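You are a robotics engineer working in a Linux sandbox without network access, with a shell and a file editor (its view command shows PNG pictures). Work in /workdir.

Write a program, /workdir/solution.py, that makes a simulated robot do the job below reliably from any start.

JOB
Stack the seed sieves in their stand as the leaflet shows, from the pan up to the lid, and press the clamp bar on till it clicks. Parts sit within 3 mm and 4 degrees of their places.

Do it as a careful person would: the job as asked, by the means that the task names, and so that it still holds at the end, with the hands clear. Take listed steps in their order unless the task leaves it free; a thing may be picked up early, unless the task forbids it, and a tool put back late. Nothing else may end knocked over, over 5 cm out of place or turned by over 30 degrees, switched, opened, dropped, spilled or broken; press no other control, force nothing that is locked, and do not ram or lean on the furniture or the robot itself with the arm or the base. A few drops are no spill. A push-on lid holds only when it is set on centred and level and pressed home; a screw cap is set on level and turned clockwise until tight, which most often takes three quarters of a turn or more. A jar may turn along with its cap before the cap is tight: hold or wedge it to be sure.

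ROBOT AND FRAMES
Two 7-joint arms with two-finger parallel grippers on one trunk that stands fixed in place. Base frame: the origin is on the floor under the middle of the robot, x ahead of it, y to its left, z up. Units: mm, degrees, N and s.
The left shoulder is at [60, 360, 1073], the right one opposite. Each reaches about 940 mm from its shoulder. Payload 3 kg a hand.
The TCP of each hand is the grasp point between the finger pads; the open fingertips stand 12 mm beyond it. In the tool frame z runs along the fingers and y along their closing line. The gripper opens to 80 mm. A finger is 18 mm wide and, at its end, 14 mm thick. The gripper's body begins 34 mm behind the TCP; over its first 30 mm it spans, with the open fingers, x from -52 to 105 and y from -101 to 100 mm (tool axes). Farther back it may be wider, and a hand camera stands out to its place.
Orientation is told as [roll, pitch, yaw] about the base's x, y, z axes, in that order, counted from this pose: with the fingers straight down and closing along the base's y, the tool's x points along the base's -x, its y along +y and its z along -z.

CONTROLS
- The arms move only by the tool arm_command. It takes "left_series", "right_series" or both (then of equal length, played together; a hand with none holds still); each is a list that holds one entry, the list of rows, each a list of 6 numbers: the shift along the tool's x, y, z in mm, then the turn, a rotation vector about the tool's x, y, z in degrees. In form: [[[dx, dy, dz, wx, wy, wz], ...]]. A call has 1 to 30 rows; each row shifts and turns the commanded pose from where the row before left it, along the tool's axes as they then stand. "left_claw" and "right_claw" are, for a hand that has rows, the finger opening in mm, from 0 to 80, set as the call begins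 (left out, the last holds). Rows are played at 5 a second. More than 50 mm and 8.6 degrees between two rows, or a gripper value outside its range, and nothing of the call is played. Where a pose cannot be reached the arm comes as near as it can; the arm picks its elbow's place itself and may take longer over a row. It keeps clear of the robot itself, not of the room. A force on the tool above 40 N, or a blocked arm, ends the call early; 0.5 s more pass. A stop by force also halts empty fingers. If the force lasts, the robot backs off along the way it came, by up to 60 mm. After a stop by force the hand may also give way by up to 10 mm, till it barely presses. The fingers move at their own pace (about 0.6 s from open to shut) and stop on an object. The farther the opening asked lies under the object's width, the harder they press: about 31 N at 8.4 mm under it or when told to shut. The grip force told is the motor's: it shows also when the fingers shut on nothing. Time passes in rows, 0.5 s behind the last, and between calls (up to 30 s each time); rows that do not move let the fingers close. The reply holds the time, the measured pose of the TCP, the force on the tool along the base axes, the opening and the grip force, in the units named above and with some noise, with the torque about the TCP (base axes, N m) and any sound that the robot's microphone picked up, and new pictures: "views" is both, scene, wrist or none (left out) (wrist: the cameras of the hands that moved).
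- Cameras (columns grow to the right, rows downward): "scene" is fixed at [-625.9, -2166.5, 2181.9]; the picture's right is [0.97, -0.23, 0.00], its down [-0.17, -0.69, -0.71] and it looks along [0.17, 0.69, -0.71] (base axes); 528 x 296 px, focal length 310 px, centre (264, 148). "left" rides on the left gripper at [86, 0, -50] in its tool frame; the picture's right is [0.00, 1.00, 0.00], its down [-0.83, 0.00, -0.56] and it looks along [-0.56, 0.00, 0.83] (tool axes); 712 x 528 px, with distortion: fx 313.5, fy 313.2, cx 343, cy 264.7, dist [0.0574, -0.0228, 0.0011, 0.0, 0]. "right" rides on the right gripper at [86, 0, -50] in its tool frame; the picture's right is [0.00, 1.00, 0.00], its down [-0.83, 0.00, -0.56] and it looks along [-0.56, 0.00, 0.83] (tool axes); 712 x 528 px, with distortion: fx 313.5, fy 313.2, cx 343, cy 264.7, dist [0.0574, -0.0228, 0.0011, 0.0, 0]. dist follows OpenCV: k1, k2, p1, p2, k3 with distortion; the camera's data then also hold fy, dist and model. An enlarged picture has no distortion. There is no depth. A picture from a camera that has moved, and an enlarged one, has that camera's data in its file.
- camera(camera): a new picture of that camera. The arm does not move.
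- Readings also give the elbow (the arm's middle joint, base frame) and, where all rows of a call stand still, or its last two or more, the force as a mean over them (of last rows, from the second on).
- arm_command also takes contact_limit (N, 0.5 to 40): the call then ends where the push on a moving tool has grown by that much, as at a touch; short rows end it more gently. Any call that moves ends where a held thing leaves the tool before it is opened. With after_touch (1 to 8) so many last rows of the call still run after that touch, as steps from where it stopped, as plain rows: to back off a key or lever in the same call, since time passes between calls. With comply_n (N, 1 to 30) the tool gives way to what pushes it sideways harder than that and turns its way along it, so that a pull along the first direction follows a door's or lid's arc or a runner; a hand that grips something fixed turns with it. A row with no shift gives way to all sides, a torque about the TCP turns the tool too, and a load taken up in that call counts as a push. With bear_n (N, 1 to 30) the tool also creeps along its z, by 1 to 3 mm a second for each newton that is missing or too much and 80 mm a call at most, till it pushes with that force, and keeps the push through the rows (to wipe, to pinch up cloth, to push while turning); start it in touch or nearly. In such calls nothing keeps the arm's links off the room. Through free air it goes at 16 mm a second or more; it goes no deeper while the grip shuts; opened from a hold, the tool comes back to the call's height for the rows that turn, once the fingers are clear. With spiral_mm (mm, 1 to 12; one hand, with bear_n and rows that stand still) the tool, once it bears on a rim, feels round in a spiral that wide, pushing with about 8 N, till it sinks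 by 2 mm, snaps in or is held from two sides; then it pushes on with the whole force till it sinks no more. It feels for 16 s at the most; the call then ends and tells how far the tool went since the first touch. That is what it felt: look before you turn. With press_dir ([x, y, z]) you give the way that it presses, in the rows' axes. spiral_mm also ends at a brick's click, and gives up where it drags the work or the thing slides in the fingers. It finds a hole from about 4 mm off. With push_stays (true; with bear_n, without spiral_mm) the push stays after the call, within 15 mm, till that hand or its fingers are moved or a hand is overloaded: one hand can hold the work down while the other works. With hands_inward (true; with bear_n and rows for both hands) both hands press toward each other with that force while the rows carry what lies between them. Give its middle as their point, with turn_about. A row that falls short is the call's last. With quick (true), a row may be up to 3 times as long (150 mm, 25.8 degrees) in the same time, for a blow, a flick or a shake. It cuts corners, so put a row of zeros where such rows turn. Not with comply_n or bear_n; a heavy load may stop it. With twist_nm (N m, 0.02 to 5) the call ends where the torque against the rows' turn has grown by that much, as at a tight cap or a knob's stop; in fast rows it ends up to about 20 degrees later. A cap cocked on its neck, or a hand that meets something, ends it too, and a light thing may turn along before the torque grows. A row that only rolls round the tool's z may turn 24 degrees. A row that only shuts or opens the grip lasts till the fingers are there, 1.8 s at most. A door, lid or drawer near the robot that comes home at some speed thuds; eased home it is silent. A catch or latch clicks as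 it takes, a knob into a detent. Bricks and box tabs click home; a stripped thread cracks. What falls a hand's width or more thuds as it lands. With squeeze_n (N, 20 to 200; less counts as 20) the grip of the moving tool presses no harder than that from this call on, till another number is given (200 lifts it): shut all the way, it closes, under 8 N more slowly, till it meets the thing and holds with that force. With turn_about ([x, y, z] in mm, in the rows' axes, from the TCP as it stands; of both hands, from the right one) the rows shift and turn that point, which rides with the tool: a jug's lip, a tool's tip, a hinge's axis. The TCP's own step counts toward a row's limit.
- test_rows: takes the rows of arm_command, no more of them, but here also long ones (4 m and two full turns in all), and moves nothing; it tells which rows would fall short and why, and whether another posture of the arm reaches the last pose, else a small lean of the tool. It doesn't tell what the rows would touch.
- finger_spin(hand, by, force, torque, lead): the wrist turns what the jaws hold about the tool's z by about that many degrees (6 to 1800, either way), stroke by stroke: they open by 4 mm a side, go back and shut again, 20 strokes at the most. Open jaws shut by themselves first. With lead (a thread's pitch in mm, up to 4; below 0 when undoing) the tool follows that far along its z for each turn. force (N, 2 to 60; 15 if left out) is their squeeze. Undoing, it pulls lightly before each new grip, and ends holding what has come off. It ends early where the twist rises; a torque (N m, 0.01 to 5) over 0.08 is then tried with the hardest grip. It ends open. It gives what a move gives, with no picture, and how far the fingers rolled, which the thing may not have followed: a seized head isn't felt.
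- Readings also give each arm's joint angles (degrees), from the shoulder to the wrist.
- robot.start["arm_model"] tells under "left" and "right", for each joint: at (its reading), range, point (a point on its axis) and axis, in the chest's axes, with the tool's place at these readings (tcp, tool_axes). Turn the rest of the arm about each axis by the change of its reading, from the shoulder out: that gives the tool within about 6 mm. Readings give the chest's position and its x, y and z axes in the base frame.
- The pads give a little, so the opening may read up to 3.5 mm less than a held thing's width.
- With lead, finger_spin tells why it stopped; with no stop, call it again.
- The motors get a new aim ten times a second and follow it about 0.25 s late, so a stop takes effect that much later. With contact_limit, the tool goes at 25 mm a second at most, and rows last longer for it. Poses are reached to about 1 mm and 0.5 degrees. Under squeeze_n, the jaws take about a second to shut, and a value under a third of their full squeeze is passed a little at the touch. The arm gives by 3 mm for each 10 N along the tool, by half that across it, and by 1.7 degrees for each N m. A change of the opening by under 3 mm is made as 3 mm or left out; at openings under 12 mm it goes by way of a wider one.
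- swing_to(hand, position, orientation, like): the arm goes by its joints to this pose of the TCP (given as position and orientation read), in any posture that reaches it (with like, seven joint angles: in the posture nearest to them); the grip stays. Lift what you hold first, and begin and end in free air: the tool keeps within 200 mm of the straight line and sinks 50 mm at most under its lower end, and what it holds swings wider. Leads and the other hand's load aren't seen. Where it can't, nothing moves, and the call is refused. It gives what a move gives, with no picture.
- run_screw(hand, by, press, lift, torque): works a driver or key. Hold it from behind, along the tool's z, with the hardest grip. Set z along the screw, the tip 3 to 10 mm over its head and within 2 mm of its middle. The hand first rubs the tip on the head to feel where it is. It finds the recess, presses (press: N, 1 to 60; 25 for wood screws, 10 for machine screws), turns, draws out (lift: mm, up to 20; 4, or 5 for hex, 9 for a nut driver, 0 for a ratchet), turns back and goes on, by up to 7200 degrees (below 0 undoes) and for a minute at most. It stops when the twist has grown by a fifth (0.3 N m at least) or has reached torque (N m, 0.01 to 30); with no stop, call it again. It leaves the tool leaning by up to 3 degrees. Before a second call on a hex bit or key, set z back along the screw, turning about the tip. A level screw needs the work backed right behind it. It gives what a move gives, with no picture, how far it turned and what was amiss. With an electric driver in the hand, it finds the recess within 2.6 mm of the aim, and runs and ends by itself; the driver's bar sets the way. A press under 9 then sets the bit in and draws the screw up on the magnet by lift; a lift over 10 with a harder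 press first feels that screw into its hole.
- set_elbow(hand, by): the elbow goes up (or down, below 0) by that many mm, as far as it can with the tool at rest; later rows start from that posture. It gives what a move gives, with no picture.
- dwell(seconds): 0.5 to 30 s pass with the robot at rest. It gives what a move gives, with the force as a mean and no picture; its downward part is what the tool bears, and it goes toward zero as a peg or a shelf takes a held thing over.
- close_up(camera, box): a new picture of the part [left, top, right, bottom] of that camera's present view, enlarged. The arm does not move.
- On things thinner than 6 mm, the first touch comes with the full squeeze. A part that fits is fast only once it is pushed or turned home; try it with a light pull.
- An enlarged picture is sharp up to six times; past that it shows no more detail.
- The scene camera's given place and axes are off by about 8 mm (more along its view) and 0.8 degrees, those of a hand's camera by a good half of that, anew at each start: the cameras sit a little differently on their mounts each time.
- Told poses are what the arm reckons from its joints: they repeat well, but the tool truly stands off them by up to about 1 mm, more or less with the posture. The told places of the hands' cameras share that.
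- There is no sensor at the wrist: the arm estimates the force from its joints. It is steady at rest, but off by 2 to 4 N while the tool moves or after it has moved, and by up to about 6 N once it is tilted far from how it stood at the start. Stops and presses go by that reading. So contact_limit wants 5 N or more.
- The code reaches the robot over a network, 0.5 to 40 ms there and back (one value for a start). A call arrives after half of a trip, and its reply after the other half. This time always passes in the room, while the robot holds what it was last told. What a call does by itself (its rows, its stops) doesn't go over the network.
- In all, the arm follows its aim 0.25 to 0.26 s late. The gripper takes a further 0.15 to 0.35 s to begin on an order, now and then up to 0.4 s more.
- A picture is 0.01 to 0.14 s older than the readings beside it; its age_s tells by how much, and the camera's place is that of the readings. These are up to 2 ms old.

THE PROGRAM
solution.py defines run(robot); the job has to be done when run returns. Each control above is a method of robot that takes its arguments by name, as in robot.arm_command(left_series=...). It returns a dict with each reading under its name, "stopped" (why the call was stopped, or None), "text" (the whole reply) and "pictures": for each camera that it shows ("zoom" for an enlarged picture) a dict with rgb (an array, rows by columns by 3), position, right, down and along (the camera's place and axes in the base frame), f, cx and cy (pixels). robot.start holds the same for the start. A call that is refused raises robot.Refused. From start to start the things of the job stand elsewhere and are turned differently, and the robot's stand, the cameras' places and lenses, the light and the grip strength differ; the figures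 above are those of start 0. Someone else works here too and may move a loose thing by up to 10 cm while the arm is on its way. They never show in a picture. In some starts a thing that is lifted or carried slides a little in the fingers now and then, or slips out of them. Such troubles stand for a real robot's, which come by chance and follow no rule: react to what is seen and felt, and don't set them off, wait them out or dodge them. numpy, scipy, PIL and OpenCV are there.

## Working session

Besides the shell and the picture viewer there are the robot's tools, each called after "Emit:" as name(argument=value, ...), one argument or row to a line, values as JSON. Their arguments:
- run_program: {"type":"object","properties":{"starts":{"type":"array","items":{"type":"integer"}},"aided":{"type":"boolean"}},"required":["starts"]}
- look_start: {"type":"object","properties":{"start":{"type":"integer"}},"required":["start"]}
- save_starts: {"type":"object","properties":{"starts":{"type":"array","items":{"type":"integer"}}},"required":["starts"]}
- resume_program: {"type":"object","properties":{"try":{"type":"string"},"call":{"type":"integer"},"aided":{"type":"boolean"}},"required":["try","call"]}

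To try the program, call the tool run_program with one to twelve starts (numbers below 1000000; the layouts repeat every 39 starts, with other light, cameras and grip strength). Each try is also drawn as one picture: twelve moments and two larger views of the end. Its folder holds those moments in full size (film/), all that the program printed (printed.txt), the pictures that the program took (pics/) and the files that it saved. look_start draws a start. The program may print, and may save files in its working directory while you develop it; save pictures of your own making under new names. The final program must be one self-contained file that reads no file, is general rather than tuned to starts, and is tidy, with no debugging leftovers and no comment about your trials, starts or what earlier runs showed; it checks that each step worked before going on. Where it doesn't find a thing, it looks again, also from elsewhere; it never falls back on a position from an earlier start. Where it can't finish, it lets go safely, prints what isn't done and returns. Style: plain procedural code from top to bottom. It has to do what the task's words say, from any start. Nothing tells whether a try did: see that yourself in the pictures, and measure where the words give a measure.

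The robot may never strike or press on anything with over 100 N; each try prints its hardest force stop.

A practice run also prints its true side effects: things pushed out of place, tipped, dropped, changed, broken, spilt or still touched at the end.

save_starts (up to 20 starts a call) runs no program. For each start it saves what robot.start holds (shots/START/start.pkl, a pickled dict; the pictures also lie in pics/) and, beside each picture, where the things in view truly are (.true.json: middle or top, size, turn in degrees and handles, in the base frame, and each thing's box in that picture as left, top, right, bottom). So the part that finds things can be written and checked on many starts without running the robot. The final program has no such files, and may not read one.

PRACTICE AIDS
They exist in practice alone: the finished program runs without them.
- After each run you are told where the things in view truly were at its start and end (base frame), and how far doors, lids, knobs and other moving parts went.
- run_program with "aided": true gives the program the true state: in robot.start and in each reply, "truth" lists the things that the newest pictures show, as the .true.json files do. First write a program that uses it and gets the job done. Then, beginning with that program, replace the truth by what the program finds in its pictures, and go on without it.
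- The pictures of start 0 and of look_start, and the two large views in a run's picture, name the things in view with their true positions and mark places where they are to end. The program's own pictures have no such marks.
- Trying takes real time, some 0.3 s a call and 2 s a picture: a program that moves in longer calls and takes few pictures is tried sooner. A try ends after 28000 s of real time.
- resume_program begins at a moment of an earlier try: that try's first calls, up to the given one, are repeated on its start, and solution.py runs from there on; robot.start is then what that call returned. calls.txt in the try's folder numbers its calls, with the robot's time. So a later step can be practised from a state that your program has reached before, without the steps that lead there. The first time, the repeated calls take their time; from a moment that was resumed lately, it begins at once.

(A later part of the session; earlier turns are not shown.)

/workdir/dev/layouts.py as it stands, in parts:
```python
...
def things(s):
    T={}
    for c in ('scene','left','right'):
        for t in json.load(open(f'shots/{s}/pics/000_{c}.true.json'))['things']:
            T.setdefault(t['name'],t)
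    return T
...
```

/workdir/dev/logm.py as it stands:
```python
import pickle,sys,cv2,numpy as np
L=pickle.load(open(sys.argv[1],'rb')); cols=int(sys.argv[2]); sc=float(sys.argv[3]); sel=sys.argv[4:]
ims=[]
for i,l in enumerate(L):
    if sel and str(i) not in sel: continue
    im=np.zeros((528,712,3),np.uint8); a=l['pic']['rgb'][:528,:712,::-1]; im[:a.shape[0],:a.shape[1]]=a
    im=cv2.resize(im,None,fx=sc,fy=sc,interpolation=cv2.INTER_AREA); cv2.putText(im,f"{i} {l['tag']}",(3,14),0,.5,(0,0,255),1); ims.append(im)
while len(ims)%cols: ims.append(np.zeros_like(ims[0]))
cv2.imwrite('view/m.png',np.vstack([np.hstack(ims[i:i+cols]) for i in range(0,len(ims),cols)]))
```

```bash
cd /workdir; ls runs; cat runs/*start39/printed.txt; python3 dev/logm.py runs/*start42/log.pkl 3 0.9 2 3 4 5 6 7
```

```text
002_start1
004_start0
005_start0
006_start0
007_start1
008_start15
009_start39
009_start42
009_start47
009_start49
009_start52
009_start60
009_start62
009_start64
009_start71
009_start73
009_start75
009_start77
go [ 670.8  175.4 1130. ] err [-0.4 -0.3 -0.4] 0.28  F [-0.6, -1.4, -1.4] w 80.1 0.0 t 1.1 
go [ 488.9 -211.3 1130. ] err [-0.1 -0.1  0.6] 0.1  F [0.1, 0.8, -0.5] w 80.1 0.1 t 1.8 
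go [ 330. -400. 1150.] err [-0.8  0.1 -0.2] 0.44  F [-0.5, 1.9, 0.6] w 80.1 0.0 t 3.3 
go [ 420.  100. 1130.] err [ 0.4 -0.4  0. ] 0.54  F [0.0, 0.1, -1.3] w 80.1 0.2 t 5.0 
[18.4, -7.5, 13.2, 115.7, 9.0, 92.0, 19.7]
go [ 600.  170. 1100.] err [-0.5 -0.7  0.8] 0.57  F [-0.3, 2.1, 0.5] w 80.1 0.1 t 8.0 
[13.9, 4.7, 9.6, 108.1, -13.6, 70.6, -72.0]
go [ 740.   80. 1090.] err [ 0.7 -0.7  0.2] 0.14  F [-0.1, -0.7, -0.1] w 80.1 0.0 t 10.9 
[6.9, 23.2, 19.2, 92.2, -17.5, 45.2, -156.9]
go [ 330.  400. 1150.] err [-0.3 -0.6 -0.5] 0.42  F [0.9, 0.0, -1.0] w 80.1 0.0 t 14.0 
go [ 420. -100. 1130.] err [-0.1 -0.8  0.9] 0.21  F [-0.6, 0.9, -1.0] w 80.1 0.0 t 16.7 
[14.6, -7.6, 16.3, 115.7, 9.9, 92.4, 19.0]
go [ 600. -170. 1100.] err [-0.4  0.3 -0.1] 0.14  F [-1.2, -0.4, 0.5] w 80.1 0.0 t 20.3 
[10.7, 4.5, 12.7, 108.5, -13.4, 70.2, -71.8]
go [ 740.  -80. 1090.] err [-0.1  0.8  0.6] 0.2  F [0.2, -0.1, 0.4] w 80.1 0.0 t 23.4 
[4.5, 23.5, 22.0, 92.1, -19.0, 45.8, -156.1]
```

View /workdir/view/m.png

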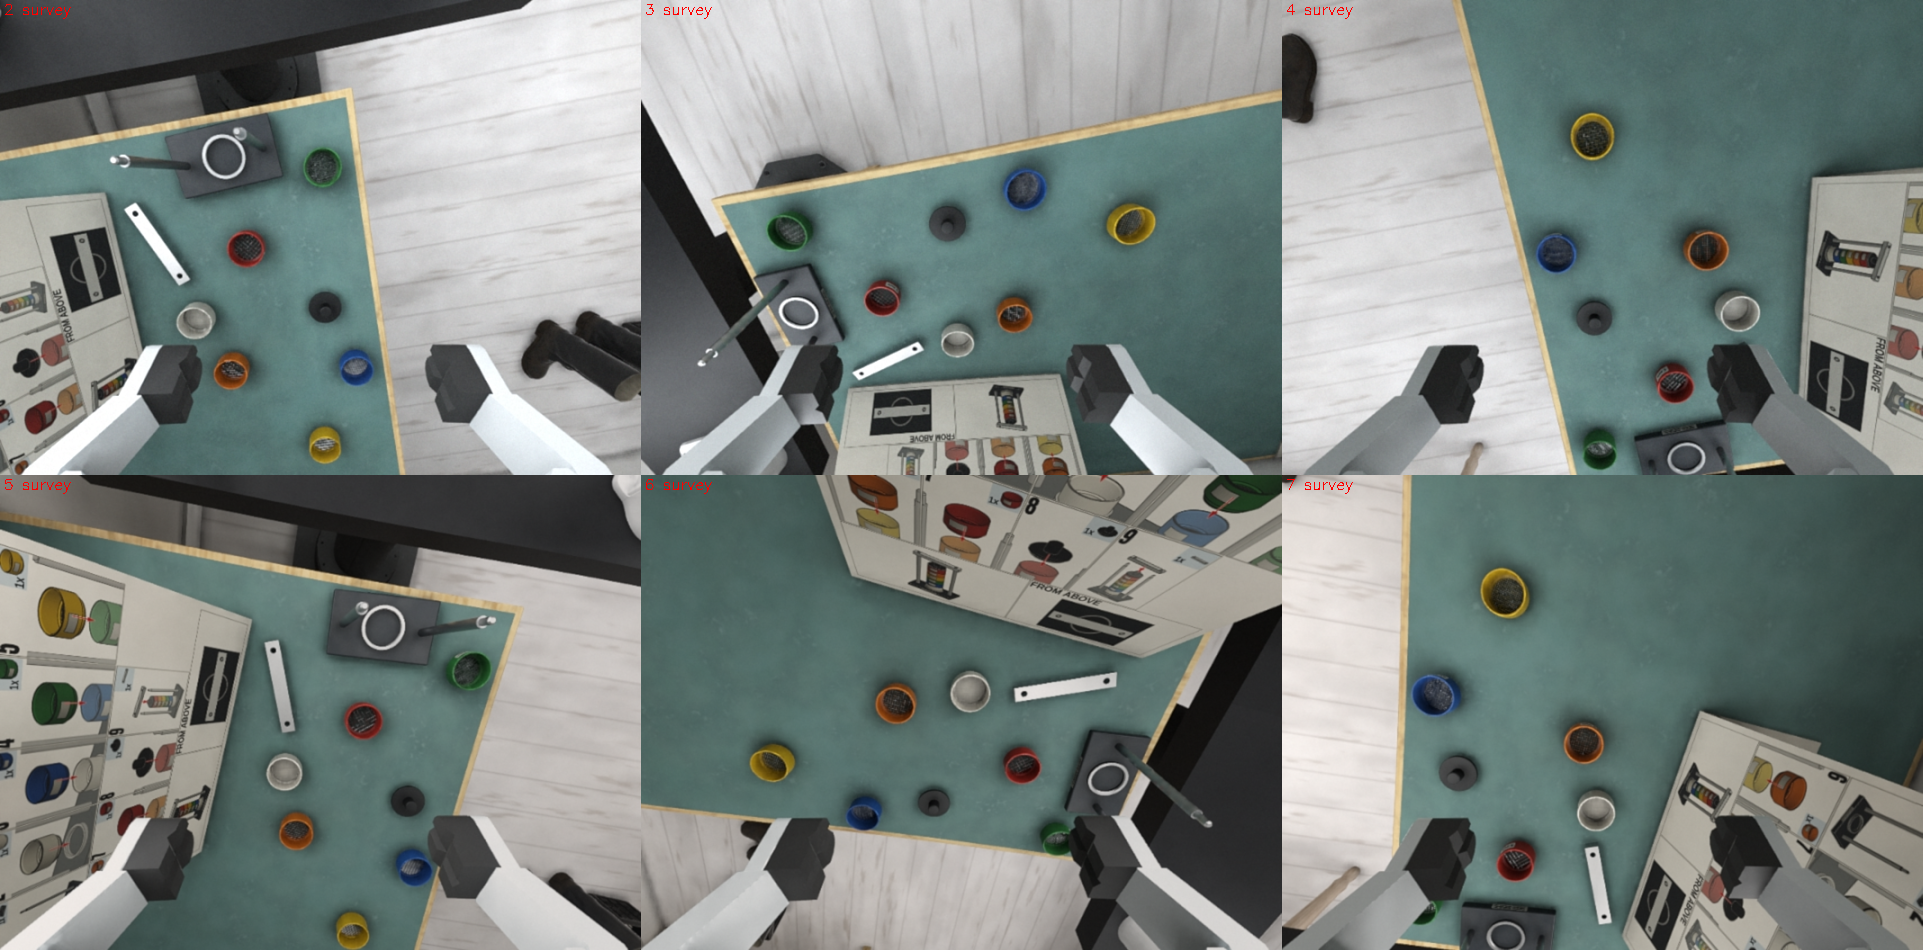

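```bash
cd /workdir
cat > dev/col.py <<'E'
import pickle,glob,numpy as np,cv2,sys
sys.path.insert(0,'dev')
from layouts import things
def proj(p,P):
    d=P-p['position']; z=d@p['along']; x=d@p['right']/z; y=d@p['down']/z
    if 'dist' in p:
        k1,k2,p1,p2,k3=p['dist']; r2=x*x+y*y; k=1+k1*r2+k2*r2*r2
        x,y=x*k+2*p1*x*y,y*k+p1*(r2+2*y*y)
    return np.stack([p['cx']+p['f']*x,p['cy']+p.get('fy',p['f'])*y],-1)
def rect(p,c,z,hw,hh,s,yaw=0):
    a=np.radians(yaw); U,V=np.meshgrid(np.arange(-hw*s,hw*s)/s,np.arange(-hh*s,hh*s)/s)
    P=np.stack([c[0]+U*np.cos(a)-V*np.sin(a),c[1]+U*np.sin(a)+V*np.cos(a),U*0+z],-1); uv=proj(p,P).astype('f')
    return cv2.remap(p['rgb'],uv[...,0],uv[...,1],cv2.INTER_CUBIC)
if __name__=='__main__':
    rows=[]
    for s in range(40):
        T=things(s); d=pickle.load(open(f'shots/{s}/start.pkl','rb'))
        for h in('left','right'):
            p=d['pictures'][h]; im=p['rgb'].astype('f')+4
            a=np.log(im[...,0]/im[...,1]);b=np.log(im[...,2]/im[...,1])
            m=(a<-.15)&(a>-.8)&(abs(b+.05)<.25)
            if m.mean()<.05: continue
            tb=np.median(im[m],0); rows.append(('table',*np.log(tb[[0,2]]/tb[1]),tb[1]))
            for q in (3,97): rows.append((f'table{q}',np.percentile(a[m],q)-np.log(tb[0]/tb[1]),np.percentile(b[m],q)-np.log(tb[2]/tb[1]),np.percentile(im[...,1][m],q)/tb[1]))
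            for k,t in T.items():
                if k=='leaflet': continue
                uv=proj(p,np.array(t['centre'][:2]+[755]))
                if not(40<uv[0]<670 and 40<uv[1]<340): continue
                r=rect(p,t['centre'],757,34,34,1,t['yaw']).reshape(68,68,3).astype('f')+4
                if 'sieve' in k.split()[-1]:
                    l=np.log(r[...,[0,2]]/r[...,1:2])-np.log(tb[[0,2]]/tb[1]); n=np.linalg.norm(l,axis=-1); v=r[n>np.percentile(n,80)]
                elif k=='clamp bar': v=r[30:38,10:58].reshape(-1,3)
                else: v=r[22:46,22:46].reshape(-1,3)
                c=np.median(v,0)/tb; rows.append((k,*np.log(c[[0,2]]/c[1]),c[1]))
    for k in sorted({r[0] for r in rows}):
        v=np.array([r[1:] for r in rows if r[0]==k]); print(k,len(v),*[np.round(np.percentile(v[:,i],[2,50,98]),2) for i in range(3)])
    L=pickle.load(open('runs/008_start15/log.pkl','rb'))
    def grid(im,hw,hh,s):
        im=im[...,::-1].copy()
        for k in range(-(hw//10)*10,hw,10): cv2.line(im,((k+hw)*s,0),((k+hw)*s,4000),(0,0,255),1)
        cv2.line(im,(0,hh*s),(4000,hh*s),(0,0,255),1); return im
    cv2.imwrite('view/m.png',np.vstack([grid(rect(L[2]['pic'],[476,-11],754,90,55,8,5),90,55,8),grid(rect(L[12]['pic'],[339,-130],752,90,18,8,18),90,18,8)]))
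E
python3 dev/col.py
```

```text
blue sieve 60 [-0.55 -0.43 -0.3 ] [0.63 0.68 0.71] [0.3  0.37 0.48]
clamp bar 20 [0.01 0.25 0.31] [-0.04  0.03  0.04] [0.93 1.98 2.72]
green sieve 25 [-0.61 -0.54  0.38] [-0.68 -0.62  0.03] [0.23 0.56 1.55]
orange sieve 61 [0.93 0.98 1.03] [-1.28 -1.12 -0.87] [0.38 0.48 0.64]
red sieve 56 [1.44 1.52 1.67] [-0.19 -0.12 -0.06] [0.14 0.21 0.28]
seed pan 27 [0.   0.28 0.29] [-0.05 -0.03  0.02] [0.79 1.16 1.76]
sieve lid 34 [0.03 0.24 0.27] [0.   0.05 0.07] [0.3  0.43 1.11]
sieve stand 57 [0.19 0.22 0.25] [0.03 0.08 0.1 ] [0.44 0.6  1.01]
table 80 [-0.32 -0.26 -0.2 ] [-0.12 -0.05  0.02] [ 69.9   95.5  133.26]
table3 80 [-0.06 -0.03 -0.02] [-0.06 -0.03 -0.02] [0.46 0.63 0.71]
table97 80 [0.03 0.05 0.13] [0.01 0.03 0.05] [1.12 1.24 1.47]
yellow sieve 54 [0.5  0.51 0.54] [-1.87 -1.7  -1.44] [0.6  0.73 0.96]
```

View /workdir/view/m.png

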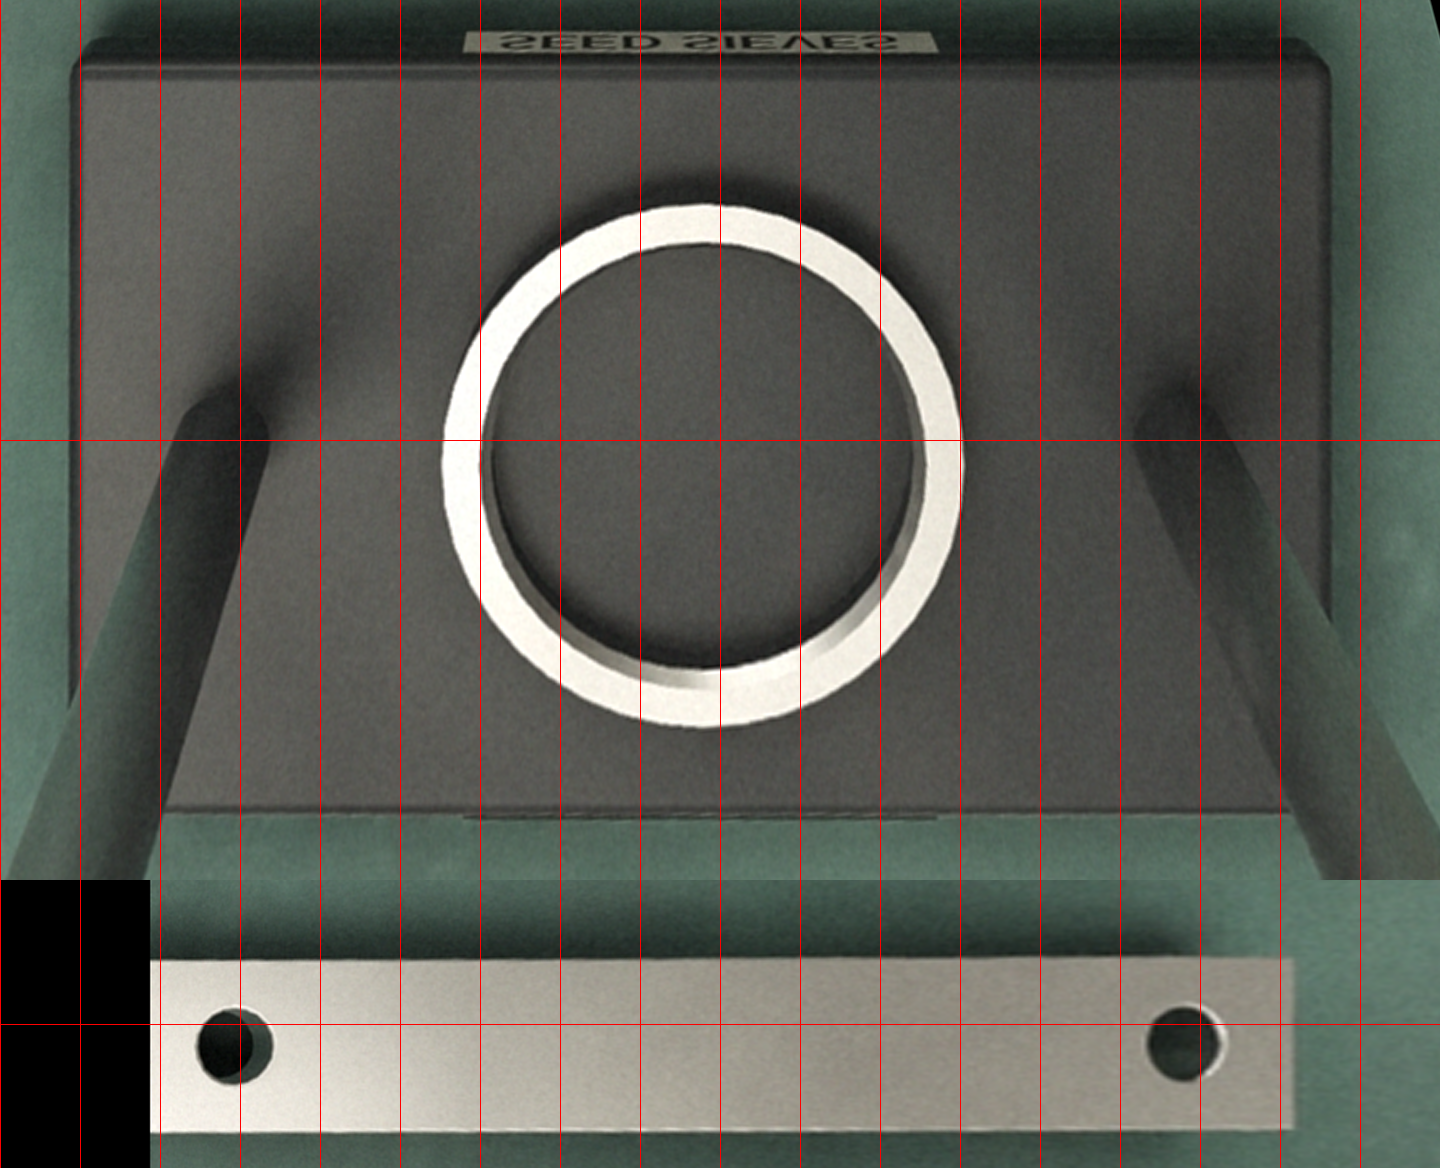

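```bash
cd /workdir; cat > dev/t1.py <<'E'
import sys; sys.path.insert(0,'dev')
from col import *
L=pickle.load(open('runs/009_start42/log.pkl','rb'))+pickle.load(open('runs/007_start1/log.pkl','rb'))[:5]
from scipy.spatial.transform import Rotation as Rot
for l in L:
    p,R=l['pose'];c=l['pic']; M=np.array([c['right'],c['down'],c['along']])@R
    print(l['hand'],np.round(R.T@(c['position']-p),2),np.round(Rot.from_matrix(M@np.array([[0,1,0],[-.827,0,-.562],[-.562,0,.827]]).T).as_rotvec(degrees=True),2))
import json
def load(f):
    c={k:(np.array(v) if isinstance(v,list) else v) for k,v in json.load(open(f+'.json')).items()}; c['rgb']=cv2.imread(f+'.png')[...,::-1].copy(); return c
g=load('runs/004_start0/pics/019_zoom')
from scipy.optimize import least_squares
cv2.imwrite('view/a.png',rect(g,[727,34],767,50,50,8)[...,::-1])
L=pickle.load(open('runs/007_start1/log.pkl','rb'))
cv2.imwrite('view/m.png',np.hstack([rect(g,[727,34],767,50,50,8)[...,::-1],rect(L[1]['pic'],[593,145],767,50,50,8)[...,::-1]]))
E
python3 dev/t1.py
```

```text
left [ 86.39   0.15 -49.95] [0.09 0.09 0.  ]
right [ 86.2  -0.3 -49.8] [0.06 0.06 0.08]
left [ 85.97   0.18 -49.95] [0.09 0.07 0.01]
left [ 86.42  -0.36 -50.03] [ 0.09 -0.05  0.05]
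left [ 86.24  -0.1  -50.13] [ 0.01 -0.06  0.01]
right [ 86.18   0.23 -49.95] [0.07 0.04 0.02]
right [ 86.13  -0.25 -50.09] [-0.09  0.03 -0.05]
right [ 8.587e+01  3.000e-02 -4.985e+01] [-0.01 -0.06 -0.01]
right [ 8.592e+01  6.000e-02 -5.003e+01] [ 0.03 -0.03 -0.05]
right [ 8.606e+01  1.000e-02 -5.010e+01] [-0.04  0.03 -0.06]
right [ 8.643e+01  1.000e-02 -4.965e+01] [ 0.05 -0.    0.  ]
right [ 8.634e+01  8.000e-02 -5.005e+01] [ 0.02  0.02 -0.03]
right [ 86.2    0.11 -50.05] [ 0.03 -0.02 -0.07]
```

```bash
cd /workdir; ls; cat dev/base.py; cat dev/layouts.py; cat dev/col.py; cat dev/logm.py
```

```text
dev
pics
runs
shots
solution.py
start0
view
import numpy as np, cv2, pickle
from scipy.spatial.transform import Rotation as Rot
R0=np.diag([-1.,1,-1])
CAM_P=np.array([86.2,0,-50]); 
CAM_R=np.array([[0,1,0],[-.827,0,-.562],[-.562,0,.827]])
S={'aim':{},'log':[]}
def ori(rpy): return Rot.from_euler('xyz',rpy,degrees=True).as_matrix()@R0
def pose(h): return np.array(S['r'][h+'_position'],float), ori(S['r'][h+'_orientation'])
def rows_to(p0,Ra,p1,Rb,step=40,turn=8):
    rv=Rot.from_matrix(Ra.T@Rb).as_rotvec(degrees=True)
    n=max(1,int(np.ceil(max(np.linalg.norm(p1-p0)/step,np.linalg.norm(rv)/turn))))
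    rows=[];R=Ra
    for i in range(n):
        rows.append([*(R.T@(p1-p0)/n),*(rv/n)]); R=R@Rot.from_rotvec(rv/n,degrees=True).as_matrix()
    return [[float(v) for v in r] for r in rows]
def extra(r): return ' '.join(l for l in r['text'].split('\n') if not l.startswith(('stopped in','left_','right_','chest','clock','right joints','left joints')))
def go(robot,h,p,R,step=40,claw=None,**k):
    p=np.array(p,float)
    rows=rows_to(*S['aim'].get(h,pose(h)),p,R,step)
    if claw is not None: k[h+'_claw']=claw
    for i in range(0,len(rows),30):
        S['r']=r=robot.arm_command(**{h+'_series':[rows[i:i+30]]},**k)
    q,Q=pose(h)
    S['aim'][h]=(p,R)
    if r['stopped'] or 'bear_n' in k: S['aim'][h]=(q,R)
    print('go',np.round(p,1),'err',np.round(q-p,1),round(np.degrees(Rot.from_matrix(Q.T@R).magnitude()),2),(r['stopped'] or '')[:70],'F',r[h+'_ft_force'],'w',r[h+'_gripper_width'],r[h+'_grasp_force'],'t',r['clock'],extra(r))
    return r
def claw(robot,h,w,n=4,**k):
    S['r']=r=robot.arm_command(**{h+'_series':[[[0]*6]*n],h+'_claw':w},**k)
    print('claw',w,r[h+'_position'],(r['stopped'] or '')[:70],'F',r[h+'_ft_force'],'w',r[h+'_gripper_width'],r[h+'_grasp_force'],'t',r['clock'],extra(r))
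def box_of(pic,P,rad):
    d=np.array(P)-pic['position']; z=d@pic['along']
    u=pic['cx']+pic['f']*(d@pic['right'])/z; v=pic['cy']+pic['f']*(d@pic['down'])/z; r=rad*pic['f']/z
    return [int(max(0,u-r*1.35)),int(max(0,v-r)),int(min(712,u+r*1.35)),int(min(528,v+r))]
def look_from(C,T,yaw):
    C=np.array(C,float);T=np.array(T,float)
    a=(T-C)/np.linalg.norm(T-C); r=np.array([-np.sin(np.radians(yaw)),np.cos(np.radians(yaw)),0]); r-=a*(r@a); r/=np.linalg.norm(r)
    R=np.array([r,np.cross(a,r),a]).T@CAM_R
    R=Rot.from_matrix(R).as_matrix()
    return C-R@CAM_P,R
def snap(robot,h,tag,box=None):
    r=robot.camera(camera=h) if box is None else robot.close_up(camera=h,box=box)
    pc=r['pictures'][h if box is None else 'zoom']
    S['log'].append(dict(tag=tag,hand=h,pose=pose(h),pic=pc,truth=r.get('truth'))); pickle.dump(S['log'],open('log.pkl','wb'))
    if r.get('truth'): S['T']={**S.get('T',{}),**{t['name']:t for t in r['truth']}}
    return pc
import json,pickle,numpy as np,cv2
def things(s):
    T={}
    for c in ('scene','left','right'):
        for t in json.load(open(f'shots/{s}/pics/000_{c}.true.json'))['things']:
            T.setdefault(t['name'],t)
    return T
if __name__=='__main__':
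    tiles=[]
    col={'blue sieve':(255,0,0),'green sieve':(0,160,0),'yellow sieve':(0,220,220),'orange sieve':(0,140,255),'red sieve':(0,0,255),'seed pan':(150,150,150),'sieve lid':(0,0,0)}
    for s in range(40):
        T=things(s); d=pickle.load(open(f'shots/{s}/start.pkl','rb'))
        print(s,'L',d['left_position'],'R',d['right_position'],'chest',d['chest position'])
        im=np.full((330,390,3),255,np.uint8)
        P=lambda x,y:(int(195-y*.3),int(345-x*.28-0))
        P=lambda x,y:(int(195-y*.28),int(350-x*.28))
        for k,t in T.items():
            print('    ',k,t['centre'],t['size'],t['yaw'],t['tilt'],t['foot_top_z'])
            x,y,_=t['centre']
            if k in col: cv2.circle(im,P(x,y),8,col[k],2)
            else:
                a=np.radians(t['yaw']);u=np.array([np.cos(a),np.sin(a)]);v=np.array([-u[1],u[0]])
                pts=[P(*(np.array([x,y])+i*u*t['size'][0]/2+j*v*t['size'][1]/2)) for i,j in((1,1),(1,-1),(-1,-1),(-1,1))]
                cv2.polylines(im,[np.array(pts)],True,(0,0,0),1)
                cv2.line(im,P(x,y),P(*(np.array([x,y])+u*60)),(0,0,255),1)
        for h in('left','right'):
            cv2.drawMarker(im,P(*d[h+'_position'][:2]),(255,0,255),cv2.MARKER_CROSS,10)
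        for y in(360,-360): cv2.circle(im,P(60,y),4,(0,0,0),-1)
        cv2.putText(im,str(s),(5,20),0,.7,(0,0,0),2);cv2.rectangle(im,(0,0),(389,329),(0,0,0))
        tiles.append(im)
    for k in range(2):
        cv2.imwrite(f'view/layouts{k}.png',np.vstack([np.hstack(tiles[k*20+i*5:k*20+i*5+5]) for i in range(4)]))
import pickle,glob,numpy as np,cv2,sys
sys.path.insert(0,'dev')
from layouts import things
def proj(p,P):
    d=P-p['position']; z=d@p['along']; x=d@p['right']/z; y=d@p['down']/z
    if 'dist' in p:
        k1,k2,p1,p2,k3=p['dist']; r2=x*x+y*y; k=1+k1*r2+k2*r2*r2
        x,y=x*k+2*p1*x*y,y*k+p1*(r2+2*y*y)
    return np.stack([p['cx']+p['f']*x,p['cy']+p.get('fy',p['f'])*y],-1)
def rect(p,c,z,hw,hh,s,yaw=0):
    a=np.radians(yaw); U,V=np.meshgrid(np.arange(-hw*s,hw*s)/s,np.arange(-hh*s,hh*s)/s)
    P=np.stack([c[0]+U*np.cos(a)-V*np.sin(a),c[1]+U*np.sin(a)+V*np.cos(a),U*0+z],-1); uv=proj(p,P).astype('f')
    return cv2.remap(p['rgb'],uv[...,0],uv[...,1],cv2.INTER_CUBIC)
if __name__=='__main__':
    rows=[]
    for s in range(40):
        T=things(s); d=pickle.load(open(f'shots/{s}/start.pkl','rb'))
        for h in('left','right'):
            p=d['pictures'][h]; im=p['rgb'].astype('f')+4
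            a=np.log(im[...,0]/im[...,1]);b=np.log(im[...,2]/im[...,1])
            m=(a<-.15)&(a>-.8)&(abs(b+.05)<.25)
            if m.mean()<.05: continue
            tb=np.median(im[m],0); rows.append(('table',*np.log(tb[[0,2]]/tb[1]),tb[1]))
            for q in (3,97): rows.append((f'table{q}',np.percentile(a[m],q)-np.log(tb[0]/tb[1]),np.percentile(b[m],q)-np.log(tb[2]/tb[1]),np.percentile(im[...,1][m],q)/tb[1]))
            for k,t in T.items():
                if k=='leaflet': continue
                uv=proj(p,np.array(t['centre'][:2]+[755]))
                if not(40<uv[0]<670 and 40<uv[1]<340): continue
                r=rect(p,t['centre'],757,34,34,1,t['yaw']).reshape(68,68,3).astype('f')+4
                if 'sieve' in k.split()[-1]:
                    l=np.log(r[...,[0,2]]/r[...,1:2])-np.log(tb[[0,2]]/tb[1]); n=np.linalg.norm(l,axis=-1); v=r[n>np.percentile(n,80)]
                elif k=='clamp bar': v=r[30:38,10:58].reshape(-1,3)
                else: v=r[22:46,22:46].reshape(-1,3)
                c=np.median(v,0)/tb; rows.append((k,*np.log(c[[0,2]]/c[1]),c[1]))
    for k in sorted({r[0] for r in rows}):
        v=np.array([r[1:] for r in rows if r[0]==k]); print(k,len(v),*[np.round(np.percentile(v[:,i],[2,50,98]),2) for i in range(3)])
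    L=pickle.load(open('runs/008_start15/log.pkl','rb'))
    def grid(im,hw,hh,s):
        im=im[...,::-1].copy()
        for k in range(-(hw//10)*10,hw,10): cv2.line(im,((k+hw)*s,0),((k+hw)*s,4000),(0,0,255),1)
        cv2.line(im,(0,hh*s),(4000,hh*s),(0,0,255),1); return im
    cv2.imwrite('view/m.png',np.vstack([grid(rect(L[2]['pic'],[476,-11],754,90,55,8,5),90,55,8),grid(rect(L[12]['pic'],[339,-130],752,90,18,8,18),90,18,8)]))
import pickle,sys,cv2,numpy as np
L=pickle.load(open(sys.argv[1],'rb')); cols=int(sys.argv[2]); sc=float(sys.argv[3]); sel=sys.argv[4:]
ims=[]
for i,l in enumerate(L):
    if sel and str(i) not in sel: continue
    im=np.zeros((528,712,3),np.uint8); a=l['pic']['rgb'][:528,:712,::-1]; im[:a.shape[0],:a.shape[1]]=a
    im=cv2.resize(im,None,fx=sc,fy=sc,interpolation=cv2.INTER_AREA); cv2.putText(im,f"{i} {l['tag']}",(3,14),0,.5,(0,0,255),1); ims.append(im)
while len(ims)%cols: ims.append(np.zeros_like(ims[0]))
cv2.imwrite('view/m.png',np.vstack([np.hstack(ims[i:i+cols]) for i in range(0,len(ims),cols)]))
```

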